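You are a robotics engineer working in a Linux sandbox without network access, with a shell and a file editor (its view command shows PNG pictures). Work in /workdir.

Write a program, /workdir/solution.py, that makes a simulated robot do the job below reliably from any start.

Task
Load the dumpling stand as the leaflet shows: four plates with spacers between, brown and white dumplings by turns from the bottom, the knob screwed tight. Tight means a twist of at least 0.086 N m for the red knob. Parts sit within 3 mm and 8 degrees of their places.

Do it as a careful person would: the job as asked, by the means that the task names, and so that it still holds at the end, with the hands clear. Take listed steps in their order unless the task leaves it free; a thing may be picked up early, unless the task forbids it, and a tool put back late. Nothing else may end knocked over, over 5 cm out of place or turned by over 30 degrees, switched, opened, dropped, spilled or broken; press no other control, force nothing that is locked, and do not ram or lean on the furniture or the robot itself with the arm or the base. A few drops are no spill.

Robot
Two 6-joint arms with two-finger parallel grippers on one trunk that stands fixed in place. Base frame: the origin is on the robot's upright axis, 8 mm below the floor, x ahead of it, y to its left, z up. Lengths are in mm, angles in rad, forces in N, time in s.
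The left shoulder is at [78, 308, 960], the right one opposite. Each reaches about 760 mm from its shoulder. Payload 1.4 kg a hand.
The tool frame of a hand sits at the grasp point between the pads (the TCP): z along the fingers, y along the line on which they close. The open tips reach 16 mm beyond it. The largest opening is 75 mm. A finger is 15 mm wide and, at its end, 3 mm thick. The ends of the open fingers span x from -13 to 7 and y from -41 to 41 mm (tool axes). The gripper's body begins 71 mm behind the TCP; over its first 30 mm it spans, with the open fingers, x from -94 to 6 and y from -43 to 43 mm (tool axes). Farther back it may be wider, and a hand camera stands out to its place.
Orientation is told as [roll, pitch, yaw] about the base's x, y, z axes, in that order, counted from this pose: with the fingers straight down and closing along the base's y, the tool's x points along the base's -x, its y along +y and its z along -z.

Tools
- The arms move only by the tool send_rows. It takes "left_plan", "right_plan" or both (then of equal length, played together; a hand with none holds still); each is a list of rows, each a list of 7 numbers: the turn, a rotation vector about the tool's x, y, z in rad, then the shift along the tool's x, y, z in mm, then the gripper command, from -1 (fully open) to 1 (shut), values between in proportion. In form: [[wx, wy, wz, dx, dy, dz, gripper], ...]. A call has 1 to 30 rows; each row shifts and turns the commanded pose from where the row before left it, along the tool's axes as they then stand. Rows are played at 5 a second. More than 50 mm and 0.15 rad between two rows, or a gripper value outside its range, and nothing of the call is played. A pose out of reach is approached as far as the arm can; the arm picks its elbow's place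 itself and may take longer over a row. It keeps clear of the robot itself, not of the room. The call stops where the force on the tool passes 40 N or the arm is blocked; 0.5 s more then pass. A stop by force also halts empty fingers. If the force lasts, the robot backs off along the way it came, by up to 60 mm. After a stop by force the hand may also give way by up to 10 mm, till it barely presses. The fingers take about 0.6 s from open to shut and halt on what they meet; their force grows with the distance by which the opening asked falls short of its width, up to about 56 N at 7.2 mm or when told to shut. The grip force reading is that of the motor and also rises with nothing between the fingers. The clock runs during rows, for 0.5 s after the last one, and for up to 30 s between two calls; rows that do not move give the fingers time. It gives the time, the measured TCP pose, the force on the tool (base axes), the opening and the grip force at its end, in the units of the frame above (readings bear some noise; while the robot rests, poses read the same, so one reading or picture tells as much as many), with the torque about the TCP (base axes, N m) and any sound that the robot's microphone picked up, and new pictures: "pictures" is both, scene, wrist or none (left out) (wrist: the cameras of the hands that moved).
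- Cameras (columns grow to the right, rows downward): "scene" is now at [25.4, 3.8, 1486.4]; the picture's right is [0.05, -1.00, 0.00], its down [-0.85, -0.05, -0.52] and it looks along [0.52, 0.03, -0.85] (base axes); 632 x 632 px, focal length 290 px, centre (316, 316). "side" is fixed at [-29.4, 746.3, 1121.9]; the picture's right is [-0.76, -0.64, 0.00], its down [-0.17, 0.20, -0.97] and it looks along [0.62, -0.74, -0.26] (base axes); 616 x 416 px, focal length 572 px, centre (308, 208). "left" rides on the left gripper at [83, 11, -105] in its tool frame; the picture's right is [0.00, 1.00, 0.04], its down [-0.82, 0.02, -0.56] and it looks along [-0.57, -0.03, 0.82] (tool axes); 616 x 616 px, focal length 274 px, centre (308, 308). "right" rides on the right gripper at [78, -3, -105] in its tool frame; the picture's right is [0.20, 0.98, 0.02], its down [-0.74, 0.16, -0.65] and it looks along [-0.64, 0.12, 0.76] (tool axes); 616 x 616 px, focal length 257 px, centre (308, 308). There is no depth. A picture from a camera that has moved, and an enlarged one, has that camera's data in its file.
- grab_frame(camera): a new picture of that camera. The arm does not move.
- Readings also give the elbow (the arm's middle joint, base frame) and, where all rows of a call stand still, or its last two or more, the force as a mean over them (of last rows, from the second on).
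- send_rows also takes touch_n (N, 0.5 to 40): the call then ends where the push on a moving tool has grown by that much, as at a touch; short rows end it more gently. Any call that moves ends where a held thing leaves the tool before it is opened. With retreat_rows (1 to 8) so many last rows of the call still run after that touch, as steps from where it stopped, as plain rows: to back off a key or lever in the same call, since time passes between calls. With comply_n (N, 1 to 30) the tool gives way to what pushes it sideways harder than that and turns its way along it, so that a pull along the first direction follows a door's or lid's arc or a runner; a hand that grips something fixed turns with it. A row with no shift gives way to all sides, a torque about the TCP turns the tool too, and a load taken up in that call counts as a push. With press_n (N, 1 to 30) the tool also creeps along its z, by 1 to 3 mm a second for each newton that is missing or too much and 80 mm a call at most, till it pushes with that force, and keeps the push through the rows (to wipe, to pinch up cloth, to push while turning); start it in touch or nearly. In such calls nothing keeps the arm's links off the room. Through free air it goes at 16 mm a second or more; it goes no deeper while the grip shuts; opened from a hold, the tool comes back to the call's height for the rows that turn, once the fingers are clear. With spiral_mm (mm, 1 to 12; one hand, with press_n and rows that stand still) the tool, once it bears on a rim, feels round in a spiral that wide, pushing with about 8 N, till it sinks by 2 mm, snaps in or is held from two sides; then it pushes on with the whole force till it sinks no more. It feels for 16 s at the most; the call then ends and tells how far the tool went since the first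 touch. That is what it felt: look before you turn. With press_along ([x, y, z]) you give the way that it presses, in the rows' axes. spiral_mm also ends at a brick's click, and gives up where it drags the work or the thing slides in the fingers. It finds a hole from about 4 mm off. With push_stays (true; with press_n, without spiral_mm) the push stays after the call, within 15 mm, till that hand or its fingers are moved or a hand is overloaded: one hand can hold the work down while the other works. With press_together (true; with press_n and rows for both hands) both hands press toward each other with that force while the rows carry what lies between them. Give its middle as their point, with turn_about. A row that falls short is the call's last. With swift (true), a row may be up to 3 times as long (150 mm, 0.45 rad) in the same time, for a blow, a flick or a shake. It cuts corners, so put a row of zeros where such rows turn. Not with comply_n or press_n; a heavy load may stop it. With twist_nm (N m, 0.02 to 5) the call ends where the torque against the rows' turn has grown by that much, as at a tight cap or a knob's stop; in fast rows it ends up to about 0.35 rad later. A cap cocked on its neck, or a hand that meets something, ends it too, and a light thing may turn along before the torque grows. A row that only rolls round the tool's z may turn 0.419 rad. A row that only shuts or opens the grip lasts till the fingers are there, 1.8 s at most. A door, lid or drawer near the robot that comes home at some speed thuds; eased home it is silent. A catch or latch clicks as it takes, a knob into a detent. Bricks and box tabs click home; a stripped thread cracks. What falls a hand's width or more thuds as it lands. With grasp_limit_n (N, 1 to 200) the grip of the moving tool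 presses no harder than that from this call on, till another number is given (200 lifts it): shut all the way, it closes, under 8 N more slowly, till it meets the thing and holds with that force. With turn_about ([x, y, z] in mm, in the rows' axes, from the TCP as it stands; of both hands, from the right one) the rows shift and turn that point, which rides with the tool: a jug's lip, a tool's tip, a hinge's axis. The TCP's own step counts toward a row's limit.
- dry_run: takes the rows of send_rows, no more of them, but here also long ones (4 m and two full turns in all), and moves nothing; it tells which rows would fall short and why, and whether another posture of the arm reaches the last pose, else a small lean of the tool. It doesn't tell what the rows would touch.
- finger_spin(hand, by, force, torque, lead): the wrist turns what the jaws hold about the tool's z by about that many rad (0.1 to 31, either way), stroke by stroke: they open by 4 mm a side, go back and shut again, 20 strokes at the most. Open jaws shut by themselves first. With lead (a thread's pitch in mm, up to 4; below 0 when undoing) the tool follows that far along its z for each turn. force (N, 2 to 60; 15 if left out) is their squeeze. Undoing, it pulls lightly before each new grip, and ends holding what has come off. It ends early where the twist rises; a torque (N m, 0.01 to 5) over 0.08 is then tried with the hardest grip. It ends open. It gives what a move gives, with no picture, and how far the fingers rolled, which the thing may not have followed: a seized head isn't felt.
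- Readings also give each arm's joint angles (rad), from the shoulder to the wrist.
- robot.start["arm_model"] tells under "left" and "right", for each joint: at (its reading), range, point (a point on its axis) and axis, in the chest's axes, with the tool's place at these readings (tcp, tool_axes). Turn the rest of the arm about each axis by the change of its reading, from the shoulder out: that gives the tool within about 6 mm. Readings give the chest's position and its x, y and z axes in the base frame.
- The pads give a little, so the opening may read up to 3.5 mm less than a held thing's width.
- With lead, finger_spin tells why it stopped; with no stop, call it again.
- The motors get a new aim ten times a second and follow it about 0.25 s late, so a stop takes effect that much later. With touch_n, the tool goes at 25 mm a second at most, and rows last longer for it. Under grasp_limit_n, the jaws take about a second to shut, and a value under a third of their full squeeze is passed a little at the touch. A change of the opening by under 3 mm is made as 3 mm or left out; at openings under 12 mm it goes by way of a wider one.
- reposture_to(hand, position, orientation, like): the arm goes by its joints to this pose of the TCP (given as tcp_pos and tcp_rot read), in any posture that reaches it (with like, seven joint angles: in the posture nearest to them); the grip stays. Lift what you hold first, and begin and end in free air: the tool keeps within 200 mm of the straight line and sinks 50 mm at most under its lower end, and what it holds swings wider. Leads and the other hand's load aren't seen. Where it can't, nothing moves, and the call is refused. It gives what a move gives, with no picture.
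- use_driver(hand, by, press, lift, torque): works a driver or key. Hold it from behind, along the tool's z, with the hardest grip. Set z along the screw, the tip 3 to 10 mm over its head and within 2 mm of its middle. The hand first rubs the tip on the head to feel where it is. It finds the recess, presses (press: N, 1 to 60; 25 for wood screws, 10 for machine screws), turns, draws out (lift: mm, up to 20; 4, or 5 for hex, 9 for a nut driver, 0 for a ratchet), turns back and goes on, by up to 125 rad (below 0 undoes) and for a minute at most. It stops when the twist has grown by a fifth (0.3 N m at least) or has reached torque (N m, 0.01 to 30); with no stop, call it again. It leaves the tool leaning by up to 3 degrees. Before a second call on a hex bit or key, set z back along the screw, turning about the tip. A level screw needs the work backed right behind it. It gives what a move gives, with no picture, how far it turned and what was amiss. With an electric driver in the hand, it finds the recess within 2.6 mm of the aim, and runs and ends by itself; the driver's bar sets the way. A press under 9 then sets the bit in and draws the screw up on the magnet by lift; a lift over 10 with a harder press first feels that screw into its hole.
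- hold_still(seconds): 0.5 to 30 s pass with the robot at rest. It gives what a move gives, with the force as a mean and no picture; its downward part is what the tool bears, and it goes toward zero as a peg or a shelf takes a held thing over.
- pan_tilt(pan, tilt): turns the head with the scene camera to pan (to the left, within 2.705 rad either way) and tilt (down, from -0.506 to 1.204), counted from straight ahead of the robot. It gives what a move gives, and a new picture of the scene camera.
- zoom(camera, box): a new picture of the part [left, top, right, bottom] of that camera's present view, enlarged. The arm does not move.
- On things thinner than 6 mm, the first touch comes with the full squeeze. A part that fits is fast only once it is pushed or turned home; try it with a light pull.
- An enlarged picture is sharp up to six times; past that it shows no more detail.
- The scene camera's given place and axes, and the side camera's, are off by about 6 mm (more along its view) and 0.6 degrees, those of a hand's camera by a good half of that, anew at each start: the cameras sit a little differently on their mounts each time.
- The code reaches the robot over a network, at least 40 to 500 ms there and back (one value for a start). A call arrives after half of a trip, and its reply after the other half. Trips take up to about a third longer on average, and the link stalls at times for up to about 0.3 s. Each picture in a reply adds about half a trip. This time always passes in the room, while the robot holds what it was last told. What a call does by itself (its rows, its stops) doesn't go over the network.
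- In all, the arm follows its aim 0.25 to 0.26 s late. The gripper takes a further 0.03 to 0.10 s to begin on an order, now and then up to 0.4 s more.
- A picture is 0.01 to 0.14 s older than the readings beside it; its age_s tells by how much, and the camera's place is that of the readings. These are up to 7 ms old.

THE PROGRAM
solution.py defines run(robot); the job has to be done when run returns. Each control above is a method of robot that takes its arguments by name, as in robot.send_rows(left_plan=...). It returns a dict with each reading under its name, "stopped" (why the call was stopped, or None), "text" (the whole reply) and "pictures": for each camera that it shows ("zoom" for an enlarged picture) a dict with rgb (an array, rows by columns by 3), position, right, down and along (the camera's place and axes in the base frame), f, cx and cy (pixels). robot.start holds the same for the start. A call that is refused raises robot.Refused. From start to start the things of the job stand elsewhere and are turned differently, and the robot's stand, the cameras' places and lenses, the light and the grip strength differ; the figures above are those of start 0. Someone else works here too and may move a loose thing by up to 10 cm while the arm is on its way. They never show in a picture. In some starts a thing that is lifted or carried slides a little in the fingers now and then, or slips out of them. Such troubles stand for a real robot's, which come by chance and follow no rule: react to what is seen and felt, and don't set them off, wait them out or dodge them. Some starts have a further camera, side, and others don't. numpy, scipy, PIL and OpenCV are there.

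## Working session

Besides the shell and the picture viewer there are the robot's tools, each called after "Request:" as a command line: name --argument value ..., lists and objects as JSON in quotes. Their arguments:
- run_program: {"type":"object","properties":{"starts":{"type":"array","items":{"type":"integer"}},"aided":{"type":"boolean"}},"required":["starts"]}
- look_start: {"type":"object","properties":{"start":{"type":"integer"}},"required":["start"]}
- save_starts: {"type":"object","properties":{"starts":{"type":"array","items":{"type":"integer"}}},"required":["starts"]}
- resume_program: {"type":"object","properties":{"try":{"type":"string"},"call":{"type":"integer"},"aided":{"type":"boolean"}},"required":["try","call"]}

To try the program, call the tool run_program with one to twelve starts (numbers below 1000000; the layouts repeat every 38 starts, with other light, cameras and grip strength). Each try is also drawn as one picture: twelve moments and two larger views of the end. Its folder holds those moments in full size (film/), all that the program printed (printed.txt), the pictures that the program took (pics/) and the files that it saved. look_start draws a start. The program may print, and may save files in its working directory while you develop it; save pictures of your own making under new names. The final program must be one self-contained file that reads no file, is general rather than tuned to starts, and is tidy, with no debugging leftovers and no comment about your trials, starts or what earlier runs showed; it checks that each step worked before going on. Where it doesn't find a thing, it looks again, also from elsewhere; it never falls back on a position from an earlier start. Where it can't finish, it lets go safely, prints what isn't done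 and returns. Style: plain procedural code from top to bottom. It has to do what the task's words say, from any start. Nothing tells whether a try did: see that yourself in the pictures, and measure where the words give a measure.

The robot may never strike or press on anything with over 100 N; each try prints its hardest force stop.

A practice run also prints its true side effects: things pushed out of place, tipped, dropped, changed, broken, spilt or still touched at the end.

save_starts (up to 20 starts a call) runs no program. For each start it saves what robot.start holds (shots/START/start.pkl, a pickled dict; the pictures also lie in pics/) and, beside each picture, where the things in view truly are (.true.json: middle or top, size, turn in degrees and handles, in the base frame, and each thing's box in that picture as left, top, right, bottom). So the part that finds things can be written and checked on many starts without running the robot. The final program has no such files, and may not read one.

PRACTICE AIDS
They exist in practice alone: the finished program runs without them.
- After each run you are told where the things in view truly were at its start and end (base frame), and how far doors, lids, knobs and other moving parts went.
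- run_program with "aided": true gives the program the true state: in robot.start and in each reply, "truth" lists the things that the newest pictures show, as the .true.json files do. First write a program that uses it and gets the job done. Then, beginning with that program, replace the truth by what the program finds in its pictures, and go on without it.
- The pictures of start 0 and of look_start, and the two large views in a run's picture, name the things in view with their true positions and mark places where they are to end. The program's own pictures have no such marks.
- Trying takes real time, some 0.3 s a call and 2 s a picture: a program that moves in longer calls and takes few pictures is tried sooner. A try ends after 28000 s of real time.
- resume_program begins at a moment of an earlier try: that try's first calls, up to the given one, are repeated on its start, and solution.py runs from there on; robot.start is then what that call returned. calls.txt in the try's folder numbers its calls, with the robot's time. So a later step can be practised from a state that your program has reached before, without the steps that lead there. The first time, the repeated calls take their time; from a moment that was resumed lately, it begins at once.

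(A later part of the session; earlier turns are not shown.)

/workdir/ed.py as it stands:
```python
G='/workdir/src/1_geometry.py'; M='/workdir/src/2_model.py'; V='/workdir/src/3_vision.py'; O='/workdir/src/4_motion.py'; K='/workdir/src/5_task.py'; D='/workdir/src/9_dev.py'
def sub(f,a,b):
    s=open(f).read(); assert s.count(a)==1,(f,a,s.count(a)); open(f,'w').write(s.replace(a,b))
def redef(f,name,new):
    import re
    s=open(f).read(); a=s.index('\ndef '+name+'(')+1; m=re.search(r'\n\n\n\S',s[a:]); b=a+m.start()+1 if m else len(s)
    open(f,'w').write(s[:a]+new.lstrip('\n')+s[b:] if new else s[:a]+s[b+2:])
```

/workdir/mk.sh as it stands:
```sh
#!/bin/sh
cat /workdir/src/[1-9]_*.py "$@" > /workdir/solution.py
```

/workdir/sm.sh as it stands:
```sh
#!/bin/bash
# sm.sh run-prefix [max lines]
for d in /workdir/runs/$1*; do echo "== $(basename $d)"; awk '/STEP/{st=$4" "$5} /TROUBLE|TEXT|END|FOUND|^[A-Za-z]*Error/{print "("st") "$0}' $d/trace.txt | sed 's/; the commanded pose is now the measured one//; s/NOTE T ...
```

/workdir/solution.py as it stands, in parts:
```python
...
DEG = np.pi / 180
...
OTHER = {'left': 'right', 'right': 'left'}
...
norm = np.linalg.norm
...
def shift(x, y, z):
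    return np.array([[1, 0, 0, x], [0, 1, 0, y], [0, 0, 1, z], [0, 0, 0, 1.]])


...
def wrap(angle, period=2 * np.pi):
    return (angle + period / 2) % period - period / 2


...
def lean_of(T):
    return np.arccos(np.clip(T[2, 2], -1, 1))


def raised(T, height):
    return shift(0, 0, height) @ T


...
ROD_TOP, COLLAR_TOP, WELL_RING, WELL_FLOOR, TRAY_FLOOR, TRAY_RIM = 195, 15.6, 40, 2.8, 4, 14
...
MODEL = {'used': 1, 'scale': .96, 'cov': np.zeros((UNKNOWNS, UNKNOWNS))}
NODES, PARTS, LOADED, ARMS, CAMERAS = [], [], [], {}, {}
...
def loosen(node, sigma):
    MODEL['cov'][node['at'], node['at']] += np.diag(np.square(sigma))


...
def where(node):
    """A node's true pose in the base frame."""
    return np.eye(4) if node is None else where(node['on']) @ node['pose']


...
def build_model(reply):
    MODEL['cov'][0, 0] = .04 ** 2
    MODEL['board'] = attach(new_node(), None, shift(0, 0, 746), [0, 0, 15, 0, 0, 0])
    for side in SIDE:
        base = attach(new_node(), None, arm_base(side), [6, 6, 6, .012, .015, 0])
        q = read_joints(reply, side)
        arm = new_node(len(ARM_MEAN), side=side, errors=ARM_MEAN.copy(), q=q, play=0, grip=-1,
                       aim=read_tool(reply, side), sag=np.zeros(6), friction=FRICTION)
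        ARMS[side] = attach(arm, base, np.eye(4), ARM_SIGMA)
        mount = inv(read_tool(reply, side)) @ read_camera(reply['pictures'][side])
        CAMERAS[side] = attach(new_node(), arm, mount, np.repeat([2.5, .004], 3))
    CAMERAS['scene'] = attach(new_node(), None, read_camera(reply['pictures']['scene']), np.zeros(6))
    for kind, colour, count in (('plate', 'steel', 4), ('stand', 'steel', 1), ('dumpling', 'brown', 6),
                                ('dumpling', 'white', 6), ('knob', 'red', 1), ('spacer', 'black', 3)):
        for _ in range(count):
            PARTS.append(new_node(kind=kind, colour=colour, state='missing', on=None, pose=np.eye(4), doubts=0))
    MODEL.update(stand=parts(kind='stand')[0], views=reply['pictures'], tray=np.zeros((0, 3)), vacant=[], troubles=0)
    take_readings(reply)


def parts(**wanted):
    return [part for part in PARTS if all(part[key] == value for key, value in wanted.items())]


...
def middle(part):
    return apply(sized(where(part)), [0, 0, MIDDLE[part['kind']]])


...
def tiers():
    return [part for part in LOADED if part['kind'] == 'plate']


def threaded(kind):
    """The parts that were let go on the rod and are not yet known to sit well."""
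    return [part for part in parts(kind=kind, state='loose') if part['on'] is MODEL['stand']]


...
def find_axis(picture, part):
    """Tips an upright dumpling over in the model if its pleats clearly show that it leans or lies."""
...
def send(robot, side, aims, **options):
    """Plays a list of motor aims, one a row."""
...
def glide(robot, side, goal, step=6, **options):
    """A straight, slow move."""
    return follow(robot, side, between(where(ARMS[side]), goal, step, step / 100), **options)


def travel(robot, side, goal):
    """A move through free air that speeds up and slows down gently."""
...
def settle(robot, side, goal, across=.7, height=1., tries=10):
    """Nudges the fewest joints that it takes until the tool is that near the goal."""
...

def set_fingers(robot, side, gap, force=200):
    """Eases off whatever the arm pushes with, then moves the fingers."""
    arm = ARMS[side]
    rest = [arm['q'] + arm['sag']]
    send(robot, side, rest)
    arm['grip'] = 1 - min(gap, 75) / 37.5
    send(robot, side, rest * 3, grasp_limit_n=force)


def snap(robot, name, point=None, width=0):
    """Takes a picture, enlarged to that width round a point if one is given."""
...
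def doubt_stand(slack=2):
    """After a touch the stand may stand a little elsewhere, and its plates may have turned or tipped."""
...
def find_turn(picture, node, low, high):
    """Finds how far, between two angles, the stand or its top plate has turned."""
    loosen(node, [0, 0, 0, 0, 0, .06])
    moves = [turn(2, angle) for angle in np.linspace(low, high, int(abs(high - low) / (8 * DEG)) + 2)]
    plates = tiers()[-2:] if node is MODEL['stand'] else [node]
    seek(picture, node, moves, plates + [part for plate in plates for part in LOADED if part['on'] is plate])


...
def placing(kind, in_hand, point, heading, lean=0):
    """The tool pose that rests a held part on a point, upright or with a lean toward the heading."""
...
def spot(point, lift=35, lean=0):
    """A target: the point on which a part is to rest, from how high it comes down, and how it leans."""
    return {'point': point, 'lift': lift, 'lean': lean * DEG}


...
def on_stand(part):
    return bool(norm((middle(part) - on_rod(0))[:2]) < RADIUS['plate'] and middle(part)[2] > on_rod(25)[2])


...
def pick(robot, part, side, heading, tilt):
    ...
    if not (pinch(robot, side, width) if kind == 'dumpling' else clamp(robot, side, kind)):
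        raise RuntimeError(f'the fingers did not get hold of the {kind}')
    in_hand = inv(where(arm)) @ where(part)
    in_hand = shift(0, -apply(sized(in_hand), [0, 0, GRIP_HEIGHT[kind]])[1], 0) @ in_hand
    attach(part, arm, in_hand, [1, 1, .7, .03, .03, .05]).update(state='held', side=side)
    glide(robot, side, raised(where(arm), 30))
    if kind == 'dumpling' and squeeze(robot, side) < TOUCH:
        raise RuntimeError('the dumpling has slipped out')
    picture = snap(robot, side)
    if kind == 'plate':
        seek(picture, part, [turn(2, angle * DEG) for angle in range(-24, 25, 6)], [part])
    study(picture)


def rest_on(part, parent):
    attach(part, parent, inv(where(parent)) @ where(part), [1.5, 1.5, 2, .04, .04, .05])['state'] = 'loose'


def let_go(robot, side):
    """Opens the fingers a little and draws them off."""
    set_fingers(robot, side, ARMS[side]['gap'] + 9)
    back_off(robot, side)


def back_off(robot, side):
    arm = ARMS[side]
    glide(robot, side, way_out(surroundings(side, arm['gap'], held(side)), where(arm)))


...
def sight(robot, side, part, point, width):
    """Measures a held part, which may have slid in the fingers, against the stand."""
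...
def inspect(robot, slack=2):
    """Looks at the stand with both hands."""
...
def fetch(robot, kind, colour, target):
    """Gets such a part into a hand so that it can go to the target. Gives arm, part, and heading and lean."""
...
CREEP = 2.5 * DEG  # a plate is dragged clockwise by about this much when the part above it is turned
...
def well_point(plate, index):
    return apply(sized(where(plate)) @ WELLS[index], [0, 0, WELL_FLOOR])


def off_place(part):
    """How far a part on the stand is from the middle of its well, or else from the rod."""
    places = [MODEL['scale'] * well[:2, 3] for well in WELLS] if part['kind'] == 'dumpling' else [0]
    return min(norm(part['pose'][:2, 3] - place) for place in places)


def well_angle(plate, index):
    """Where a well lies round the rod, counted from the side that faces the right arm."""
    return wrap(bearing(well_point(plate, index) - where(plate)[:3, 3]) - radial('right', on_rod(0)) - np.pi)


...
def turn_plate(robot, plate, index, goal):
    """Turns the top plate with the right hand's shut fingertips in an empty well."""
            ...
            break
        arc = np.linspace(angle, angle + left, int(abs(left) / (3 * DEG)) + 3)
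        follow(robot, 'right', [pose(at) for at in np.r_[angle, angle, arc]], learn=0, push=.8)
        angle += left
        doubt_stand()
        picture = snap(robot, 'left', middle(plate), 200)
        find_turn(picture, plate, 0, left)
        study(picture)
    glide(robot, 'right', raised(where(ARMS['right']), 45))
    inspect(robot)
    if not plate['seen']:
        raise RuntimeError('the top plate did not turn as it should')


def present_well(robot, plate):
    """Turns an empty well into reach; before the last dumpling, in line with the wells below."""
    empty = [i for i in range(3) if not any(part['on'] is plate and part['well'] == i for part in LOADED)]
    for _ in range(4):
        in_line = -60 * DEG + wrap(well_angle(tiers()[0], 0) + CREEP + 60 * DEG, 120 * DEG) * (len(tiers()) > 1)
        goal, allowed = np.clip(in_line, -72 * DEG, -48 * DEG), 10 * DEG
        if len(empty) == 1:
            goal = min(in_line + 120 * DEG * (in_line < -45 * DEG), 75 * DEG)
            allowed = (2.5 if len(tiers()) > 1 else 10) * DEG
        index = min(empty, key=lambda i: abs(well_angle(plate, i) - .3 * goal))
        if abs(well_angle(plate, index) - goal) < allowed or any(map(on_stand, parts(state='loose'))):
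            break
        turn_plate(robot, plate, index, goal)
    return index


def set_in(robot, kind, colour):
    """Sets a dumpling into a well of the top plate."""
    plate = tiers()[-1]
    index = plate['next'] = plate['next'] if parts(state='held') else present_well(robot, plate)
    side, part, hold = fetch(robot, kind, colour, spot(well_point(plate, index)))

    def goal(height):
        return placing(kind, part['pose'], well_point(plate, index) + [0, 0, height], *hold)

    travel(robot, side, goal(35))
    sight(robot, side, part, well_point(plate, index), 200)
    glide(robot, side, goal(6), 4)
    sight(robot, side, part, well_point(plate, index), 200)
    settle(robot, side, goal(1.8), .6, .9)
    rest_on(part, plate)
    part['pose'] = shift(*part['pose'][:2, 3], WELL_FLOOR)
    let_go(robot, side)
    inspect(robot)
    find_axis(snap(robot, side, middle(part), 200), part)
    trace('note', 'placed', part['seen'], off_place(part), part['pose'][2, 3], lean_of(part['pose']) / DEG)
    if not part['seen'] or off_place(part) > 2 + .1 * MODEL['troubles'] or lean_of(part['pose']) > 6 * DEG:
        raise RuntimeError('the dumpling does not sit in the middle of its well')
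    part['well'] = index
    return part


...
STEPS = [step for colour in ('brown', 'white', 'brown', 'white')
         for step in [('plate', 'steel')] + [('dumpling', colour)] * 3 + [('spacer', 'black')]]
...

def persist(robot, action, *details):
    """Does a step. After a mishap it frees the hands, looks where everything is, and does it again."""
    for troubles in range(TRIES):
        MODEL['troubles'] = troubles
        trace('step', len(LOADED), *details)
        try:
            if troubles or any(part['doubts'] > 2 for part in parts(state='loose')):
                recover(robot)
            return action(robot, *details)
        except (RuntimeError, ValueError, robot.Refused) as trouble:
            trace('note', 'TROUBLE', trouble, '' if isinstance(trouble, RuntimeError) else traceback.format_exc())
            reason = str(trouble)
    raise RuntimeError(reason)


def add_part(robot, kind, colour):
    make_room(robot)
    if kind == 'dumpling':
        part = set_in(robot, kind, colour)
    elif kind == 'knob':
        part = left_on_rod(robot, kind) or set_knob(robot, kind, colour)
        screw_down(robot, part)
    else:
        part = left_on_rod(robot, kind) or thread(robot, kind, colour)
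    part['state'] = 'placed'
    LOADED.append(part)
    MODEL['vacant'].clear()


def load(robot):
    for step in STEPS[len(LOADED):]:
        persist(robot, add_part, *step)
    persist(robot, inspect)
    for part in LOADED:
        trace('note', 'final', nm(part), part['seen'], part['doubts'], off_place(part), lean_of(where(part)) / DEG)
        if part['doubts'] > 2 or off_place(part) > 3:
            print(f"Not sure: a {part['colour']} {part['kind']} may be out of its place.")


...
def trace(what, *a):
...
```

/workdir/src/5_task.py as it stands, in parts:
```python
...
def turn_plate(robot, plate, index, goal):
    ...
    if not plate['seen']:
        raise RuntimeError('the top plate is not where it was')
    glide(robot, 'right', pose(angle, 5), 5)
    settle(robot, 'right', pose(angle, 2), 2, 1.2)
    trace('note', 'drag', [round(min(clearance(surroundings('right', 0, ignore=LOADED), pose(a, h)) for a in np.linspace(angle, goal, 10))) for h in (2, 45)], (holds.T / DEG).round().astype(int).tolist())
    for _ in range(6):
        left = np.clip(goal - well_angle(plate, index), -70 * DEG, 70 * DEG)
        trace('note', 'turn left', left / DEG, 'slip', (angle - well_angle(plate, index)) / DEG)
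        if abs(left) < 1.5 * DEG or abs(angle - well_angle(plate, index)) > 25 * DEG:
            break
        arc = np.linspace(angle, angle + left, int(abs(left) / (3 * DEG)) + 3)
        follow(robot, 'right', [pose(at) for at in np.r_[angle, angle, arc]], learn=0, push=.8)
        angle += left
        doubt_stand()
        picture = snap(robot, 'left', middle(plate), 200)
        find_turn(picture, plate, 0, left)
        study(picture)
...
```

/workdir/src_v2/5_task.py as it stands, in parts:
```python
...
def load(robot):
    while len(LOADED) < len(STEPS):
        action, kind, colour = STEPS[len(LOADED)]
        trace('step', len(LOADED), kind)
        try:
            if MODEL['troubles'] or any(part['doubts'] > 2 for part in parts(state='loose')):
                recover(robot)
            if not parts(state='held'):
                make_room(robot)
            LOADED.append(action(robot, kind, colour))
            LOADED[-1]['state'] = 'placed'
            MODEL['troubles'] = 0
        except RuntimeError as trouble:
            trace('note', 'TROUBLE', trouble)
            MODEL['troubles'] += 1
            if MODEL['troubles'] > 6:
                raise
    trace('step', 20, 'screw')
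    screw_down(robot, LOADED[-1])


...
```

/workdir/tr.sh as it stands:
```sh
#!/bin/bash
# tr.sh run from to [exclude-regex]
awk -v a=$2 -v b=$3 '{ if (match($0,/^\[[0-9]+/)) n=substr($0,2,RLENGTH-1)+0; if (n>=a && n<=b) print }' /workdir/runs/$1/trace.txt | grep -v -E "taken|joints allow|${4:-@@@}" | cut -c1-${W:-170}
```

```bash
cd /workdir && cat > /tmp/e.py <<'E'
from ed import *
redef(O,'set_fingers','''def ease_off(robot, side):
    """Takes back whatever the arm pushes with. Gives its aim."""
    rest = [ARMS[side]['q'] + ARMS[side]['sag']]
    send(robot, side, rest)
    return rest


def set_fingers(robot, side, gap, force=200, rest=None):
    """Moves the fingers, with the arm at rest."""
    rest = rest or ease_off(robot, side)
    ARMS[side]['grip'] = 1 - min(gap, 75) / 37.5
    send(robot, side, rest * 3, grasp_limit_n=force)
''')
redef(K,'let_go','''def let_go(robot, side, rest=None):
    """Opens the fingers a little and draws them off."""
    set_fingers(robot, side, ARMS[side]['gap'] + 9, rest=rest)
    back_off(robot, side)
''')
sub(K,"""    picture = snap(robot, side)
    if kind == 'plate':
""","""    if LOADED and on_stand(part):
        doubt_stand()
        find_turn(snap(robot, OTHER[side], middle(tiers()[-1]), 200), tiers()[-1], -30 * DEG, 30 * DEG)
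    picture = snap(robot, side)
    if kind == 'plate':
""")
sub(K,"""    glide(robot, 'right', raised(where(ARMS['right']), 45))
    inspect(robot)
""","""    glide(robot, 'right', raised(where(ARMS['right']), 45))
    for part in load_of(plate):
        loosen(part, [1.2, 1.2, 0, 0, 0, 0])
    inspect(robot)
""")
sub(K,"[part for plate in plates for part in LOADED if part['on'] is plate]","[part for plate in plates for part in load_of(plate)]")
sub(M,"""def threaded(kind):""","""def load_of(plate):
    return [part for part in LOADED if part['on'] is plate]


def threaded(kind):""")
redef(K,'present_well','''def take_back(robot, plate, part, empty):
    """Counts a dumpling as not yet set in, and turns it into reach by an empty well. Gives its well."""
    if abs(well_angle(plate, part['well'])) > 90 * DEG:
        turn_plate(robot, plate, empty, -np.sign(well_angle(plate, empty)) * 60 * DEG)
    plate['redone'] += 1
    part['state'] = 'loose'
    LOADED[:] = [other for other in LOADED if other is not part]
    return part['well']


def present_well(robot, plate):
    """Turns the next well into reach; before the last dumpling, in line with the wells below."""
    empty = {0, 1, 2} - {part['well'] for part in load_of(plate)}
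    for _ in range(4):
        in_line = -60 * DEG + wrap(well_angle(tiers()[0], 0) + CREEP + 60 * DEG, 120 * DEG) * (len(tiers()) > 1)
        goal, allowed = np.clip(in_line, -72 * DEG, -48 * DEG), 10 * DEG
        if len(empty) == 1:
            goal = min(in_line + 120 * DEG * (in_line < -45 * DEG), 75 * DEG)
            allowed = (2.5 if len(tiers()) > 1 else 10) * DEG
        index = min(empty, key=lambda i: abs(well_angle(plate, i) - .3 * goal))
        if any(map(on_stand, parts(state='loose'))):
            break
        for part in load_of(plate):
            if off_place(part) > 2.1 + .3 * plate['redone']:
                trace('note', 'CREPT', off_place(part))
                return take_back(robot, plate, part, index)
        if abs(well_angle(plate, index) - goal) < allowed:
            break
        turn_plate(robot, plate, index, goal)
    return index


def lower_into_well(robot, side, part, hold, index):
    plate = tiers()[-1]

    def goal(height):
        return placing(part['kind'], part['pose'], well_point(plate, index) + [0, 0, height], *hold)

    travel(robot, side, goal(35))
    sight(robot, side, part, well_point(plate, index), 200)
    glide(robot, side, goal(6), 4)
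    sight(robot, side, part, well_point(plate, index), 200)
    for allowed in (.7, .8, 1, 1.2):
        settle(robot, side, goal(1.8), .5, .9)
        rest = ease_off(robot, side)
        sight(robot, side, part, well_point(plate, index), 200)
        trace('note', 'hover', (goal(1.8) - where(ARMS[side]))[:3, 3])
        if plate['seen'] and norm((goal(1.8) - where(ARMS[side]))[:3, 3] * [1, 1, .4]) < allowed:
            break
    rest_on(part, plate)
    part['pose'] = shift(*part['pose'][:2, 3], WELL_FLOOR)
    let_go(robot, side, rest)
''')
redef(K,'set_in','''def set_in(robot, kind, colour):
    """Sets a dumpling into a well of the top plate, and anew if it is not in the middle."""
    plate = tiers()[-1]
    index = plate['next'] = plate['next'] if parts(state='held') else present_well(robot, plate)
    for allowed in (1.4, 1.7, 2):
        side, part, hold = fetch(robot, kind, colour, spot(well_point(plate, index)))
        lower_into_well(robot, side, part, hold, index)
        inspect(robot)
        find_axis(snap(robot, side, middle(part), 200), part)
        trace('note', 'placed', part['seen'], off_place(part), part['pose'][2, 3], lean_of(part['pose']) / DEG, 'REDO' * bool(off_place(part) > allowed))
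        if not part['seen'] or lean_of(part['pose']) > 6 * DEG:
            break
        if off_place(part) < allowed + .1 * MODEL['troubles']:
            part['well'] = index
            return part
    raise RuntimeError('the dumpling does not sit in the middle of its well')
''')
sub(M,"pose=np.eye(4), doubts=0))","pose=np.eye(4),\n                                  doubts=0, redone=0))")
sub(K,"""def persist(robot, action, *details):""","""def persist(robot, action):""")
sub(K,"""trace('step', len(LOADED), *details)""","""trace('step', len(LOADED), *(STEPS[len(LOADED)] if action is add_part else []))""")
sub(K,"""return action(robot, *details)""","""return action(robot)""")
sub(K,"""def add_part(robot, kind, colour):
""","""def add_part(robot):
    kind, colour = STEPS[len(LOADED)]
""")
sub(K,"""    for step in STEPS[len(LOADED):]:
        persist(robot, add_part, *step)
""","""    while len(LOADED) < len(STEPS):
        persist(robot, add_part)
""")
E
PYTHONPATH=. python3 /tmp/e.py; sed -i 's/TROUBLE|TEXT/TROUBLE|CREPT|REDO|TEXT/' sm.sh; cat > /tmp/x.py <<'E'
RESUME='/workdir/runs/050_start20/c0699.pkl'
del STEPS[15:]
_l=load
def load(robot):
    for p in PARTS: p['redone']=-1.5
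    _l(robot)
E
./mk.sh /tmp/x.py; python3 -m py_compile solution.py
```

```text
(no output)
```

Request:
resume_program --try "050_start20" --call 699 --aided true

```text
start 20: the program ran to its end; ended at 1383 s after 255 calls; force stops 0; side effects: none; picture: runs/053_start20/film.png
truly, at the start (base frame, mm): stand foot middle [572.0, -150.0, 843.0], turned -107.0 degrees; steamer plate middle [628.0, 26.0, 761.0], turned 174.0 degrees; brown dumpling middle [551.0, -492.0, 771.0], turned 39.0 degrees; brown dumpling middle [473.0, -483.0, 771.0], turned -42.0 degrees; brown dumpling middle [413.0, -471.0, 771.0], turned 87.0 degrees; black spacer middle [461.0, -66.0, 760.0], turned -155.0 degrees; steamer plate middle [671.0, 173.0, 761.0], turned -60.0 degrees; white dumpling middle [542.0, -330.0, 771.0], turned 141.0 degrees; white dumpling middle [480.0, -350.0, 771.0], turned 34.0 degrees; white dumpling middle [430.0, -324.0, 771.0], turned 109.0 degrees; black spacer middle [465.0, -116.0, 760.0], turned 12.0 degrees; steamer plate middle [484.0, 41.0, 761.0], turned -93.0 degrees; brown dumpling middle [541.0, -415.0, 771.0], turned -23.0 degrees; brown dumpling middle [479.0, -422.0, 771.0], turned 78.0 degrees; brown dumpling middle [422.0, -421.0, 771.0], turned -133.0 degrees; black spacer middle [436.0, -182.0, 760.0], turned -110.0 degrees
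truly, at the end (base frame, mm): stand foot middle [563.0, -111.0, 843.0], turned -105.0 degrees; steamer plate middle [563.0, -111.0, 866.0], turned -11.0 degrees; brown dumpling middle [534.0, -86.0, 875.0], turned 56.0 degrees; brown dumpling middle [536.0, -86.0, 787.0], turned -25.0 degrees; brown dumpling middle [599.0, -98.0, 875.0], turned -4.0 degrees; black spacer middle [563.0, -111.0, 844.0], turned 168.0 degrees; steamer plate middle [563.0, -111.0, 822.0], turned 107.0 degrees; white dumpling middle [542.0, -330.0, 771.0], turned 141.0 degrees; white dumpling middle [599.0, -98.0, 831.0], turned -82.0 degrees; white dumpling middle [553.0, -148.0, 831.0], turned 137.0 degrees; black spacer middle [564.0, -111.0, 800.0], turned -20.0 degrees; steamer plate middle [563.0, -111.0, 778.0], turned 106.0 degrees; brown dumpling middle [556.0, -148.0, 875.0], turned 37.0 degrees; brown dumpling middle [600.0, -101.0, 787.0], turned -35.0 degrees; brown dumpling middle [553.0, -148.0, 787.0], turned -57.0 degrees; black spacer middle [563.0, -110.0, 888.0], turned -148.0 degrees
```

```bash
cd /workdir; W=150 ./tr.sh 053_start20 0 2000 "drive|look|TRUTH|squeeze|seek|axis|settle pick|drag" | head -70
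```

```text
[699 1019s] STEP 12 dumpling brown []
[704 1027s]  settle turn_plate<present_well right 1 [-0.12  0.18 -0.73]
[704 1027s] NOTE turn left -70.00 slip -0.03
[706 1033s] NOTE turn left -70.00 slip -20.68
[708 1040s] NOTE turn left 0.71 slip -15.19
[712 1047s] NOTE CREPT 1.77
[717 1056s]  settle turn_plate<take_back right 1 [-0.44 -0.03 -0.42]
[717 1056s] NOTE turn left 70.00 slip 0.01
[719 1063s] NOTE turn left 70.00 slip 16.75
[721 1070s] NOTE turn left -1.75 slip 14.56
[723 1072s] NOTE turn left -1.73 slip 12.83
[725 1075s] NOTE turn left -2.08 slip 10.75
[727 1077s] NOTE turn left -1.87 slip 8.88
[735 1088s] PLAN 30.50 br6 [538. -86. 871.] left [-39.  55.] [539. -87. 857.] 0.00
[769 1128s] NOTE hold 15.25 [-38.88   0.  ] tilt 54.12
[776 1135s]  settle lower_into_well<set_in left 2 [-0.25  0.17 -0.22]
[779 1136s] NOTE hover [0.08 0.34 0.25]
[785 1144s] NOTE placed True 0.19 3.27 0.27 
[785 1144s] STEP 12 dumpling brown []
[790 1154s]  settle turn_plate<present_well right 1 [ 0.19  0.05 -0.83]
[790 1154s] NOTE turn left -70.00 slip -0.01
[792 1160s] NOTE turn left -69.83 slip -17.83
[794 1167s] NOTE turn left 1.84 slip -16.00
[796 1170s] NOTE turn left 2.64 slip -13.36
[798 1172s] NOTE turn left 2.17 slip -11.18
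[800 1174s] NOTE turn left -0.47 slip -11.66
[806 1184s] PLAN 29.94 br9 [ 561. -494.  765.] right [-21.  45.] [541. -87. 857.] 0.00
[839 1226s] NOTE hold 14.69 [-6.11  0.  ] tilt 45.54
[853 1245s]  settle lower_into_well<set_in right 7 [ 0.2   0.15 -0.33]
[856 1246s] NOTE hover [ 0.49  0.46 -0.07]
[863 1257s] NOTE placed True 0.92 3.21 0.12 
[863 1257s] STEP 13 dumpling brown []
[865 1259s] PLAN 29.94 br10 [ 549. -417.  766.] right [-13.  45.] [ 563. -150.  858.] 0.00
[898 1301s] NOTE hold 14.69 [46.66  0.  ] tilt 44.94
[909 1315s]  settle lower_into_well<set_in right 5 [-0.1  -0.19 -0.44]
[912 1316s] NOTE hover [ 0.04 -0.34 -0.4 ]
[918 1324s] NOTE placed True 0.86 3.20 0.19 
[918 1324s] STEP 14 spacer black []
[920 1327s] PLAN 26.25 sp19 [ 442. -183.  760.] right [67. 45.] [ 570. -111.  877.] -0.02
[930 1342s] NOTE gap 16.10 17.20 26.00
[932 1344s] NOTE hold 11.96 [30.31  0.72] tilt 46.04
[936 1351s]  settle start_on_rod<thread right 1 [-0.11  0.3  -0.08]
[939 1353s]  settle start_on_rod<thread right 1 [-0.43  0.04 -0.83]
[940 1355s] NOTE dip -16.32 [-1.53 -0.89]
[942 1360s] NOTE lowered 0.11
[948 1368s] NOTE placed True [-0.08  0.2 ] 0.38 0.54
[948 1368s] STEP 15 []
[950 1368s] NOTE final pl2 True 0.00 0.48 0.18
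[950 1368s] NOTE final br8 False 0.00 0.92 0.18
[950 1368s] NOTE final br5 True 0.00 1.65 0.48
[950 1368s] NOTE final br7 True 0.00 2.23 0.33
[950 1368s] NOTE final sp20 False 0.00 0.55 0.10
[950 1368s] NOTE final pl0 True 0.00 0.31 0.03
[950 1368s] NOTE final wh15 False 0.00 1.10 0.48
[950 1368s] NOTE final wh13 True 0.00 0.59 0.24
[950 1368s] NOTE final wh14 True 0.00 1.36 0.41
[950 1368s] NOTE final sp18 False 0.00 0.55 0.95
[950 1368s] NOTE final pl3 True 0.00 0.65 0.03
[950 1368s] NOTE final br6 True 0.00 0.33 0.43
[950 1368s] NOTE final br9 True 0.00 0.96 0.45
[950 1368s] NOTE final br10 True 0.00 0.82 0.24
[950 1368s] NOTE final sp19 True 0.00 0.23 0.50
[954 1382s] END 15 cpu 18.52
```

```bash
cd /workdir && sed -i 's/if abs(left) < 1.5 \* DEG or/if abs(left) < 2 * DEG or/' src/5_task.py && ./mk.sh && python3 -m py_compile solution.py && grep -n "abs(left) <" src/5_task.py && grep -n "^RESUME" solution.py
```

```text
591:        if abs(left) < 2 * DEG or abs(angle - well_angle(plate, index)) > 25 * DEG:
1865:RESUME = None
```

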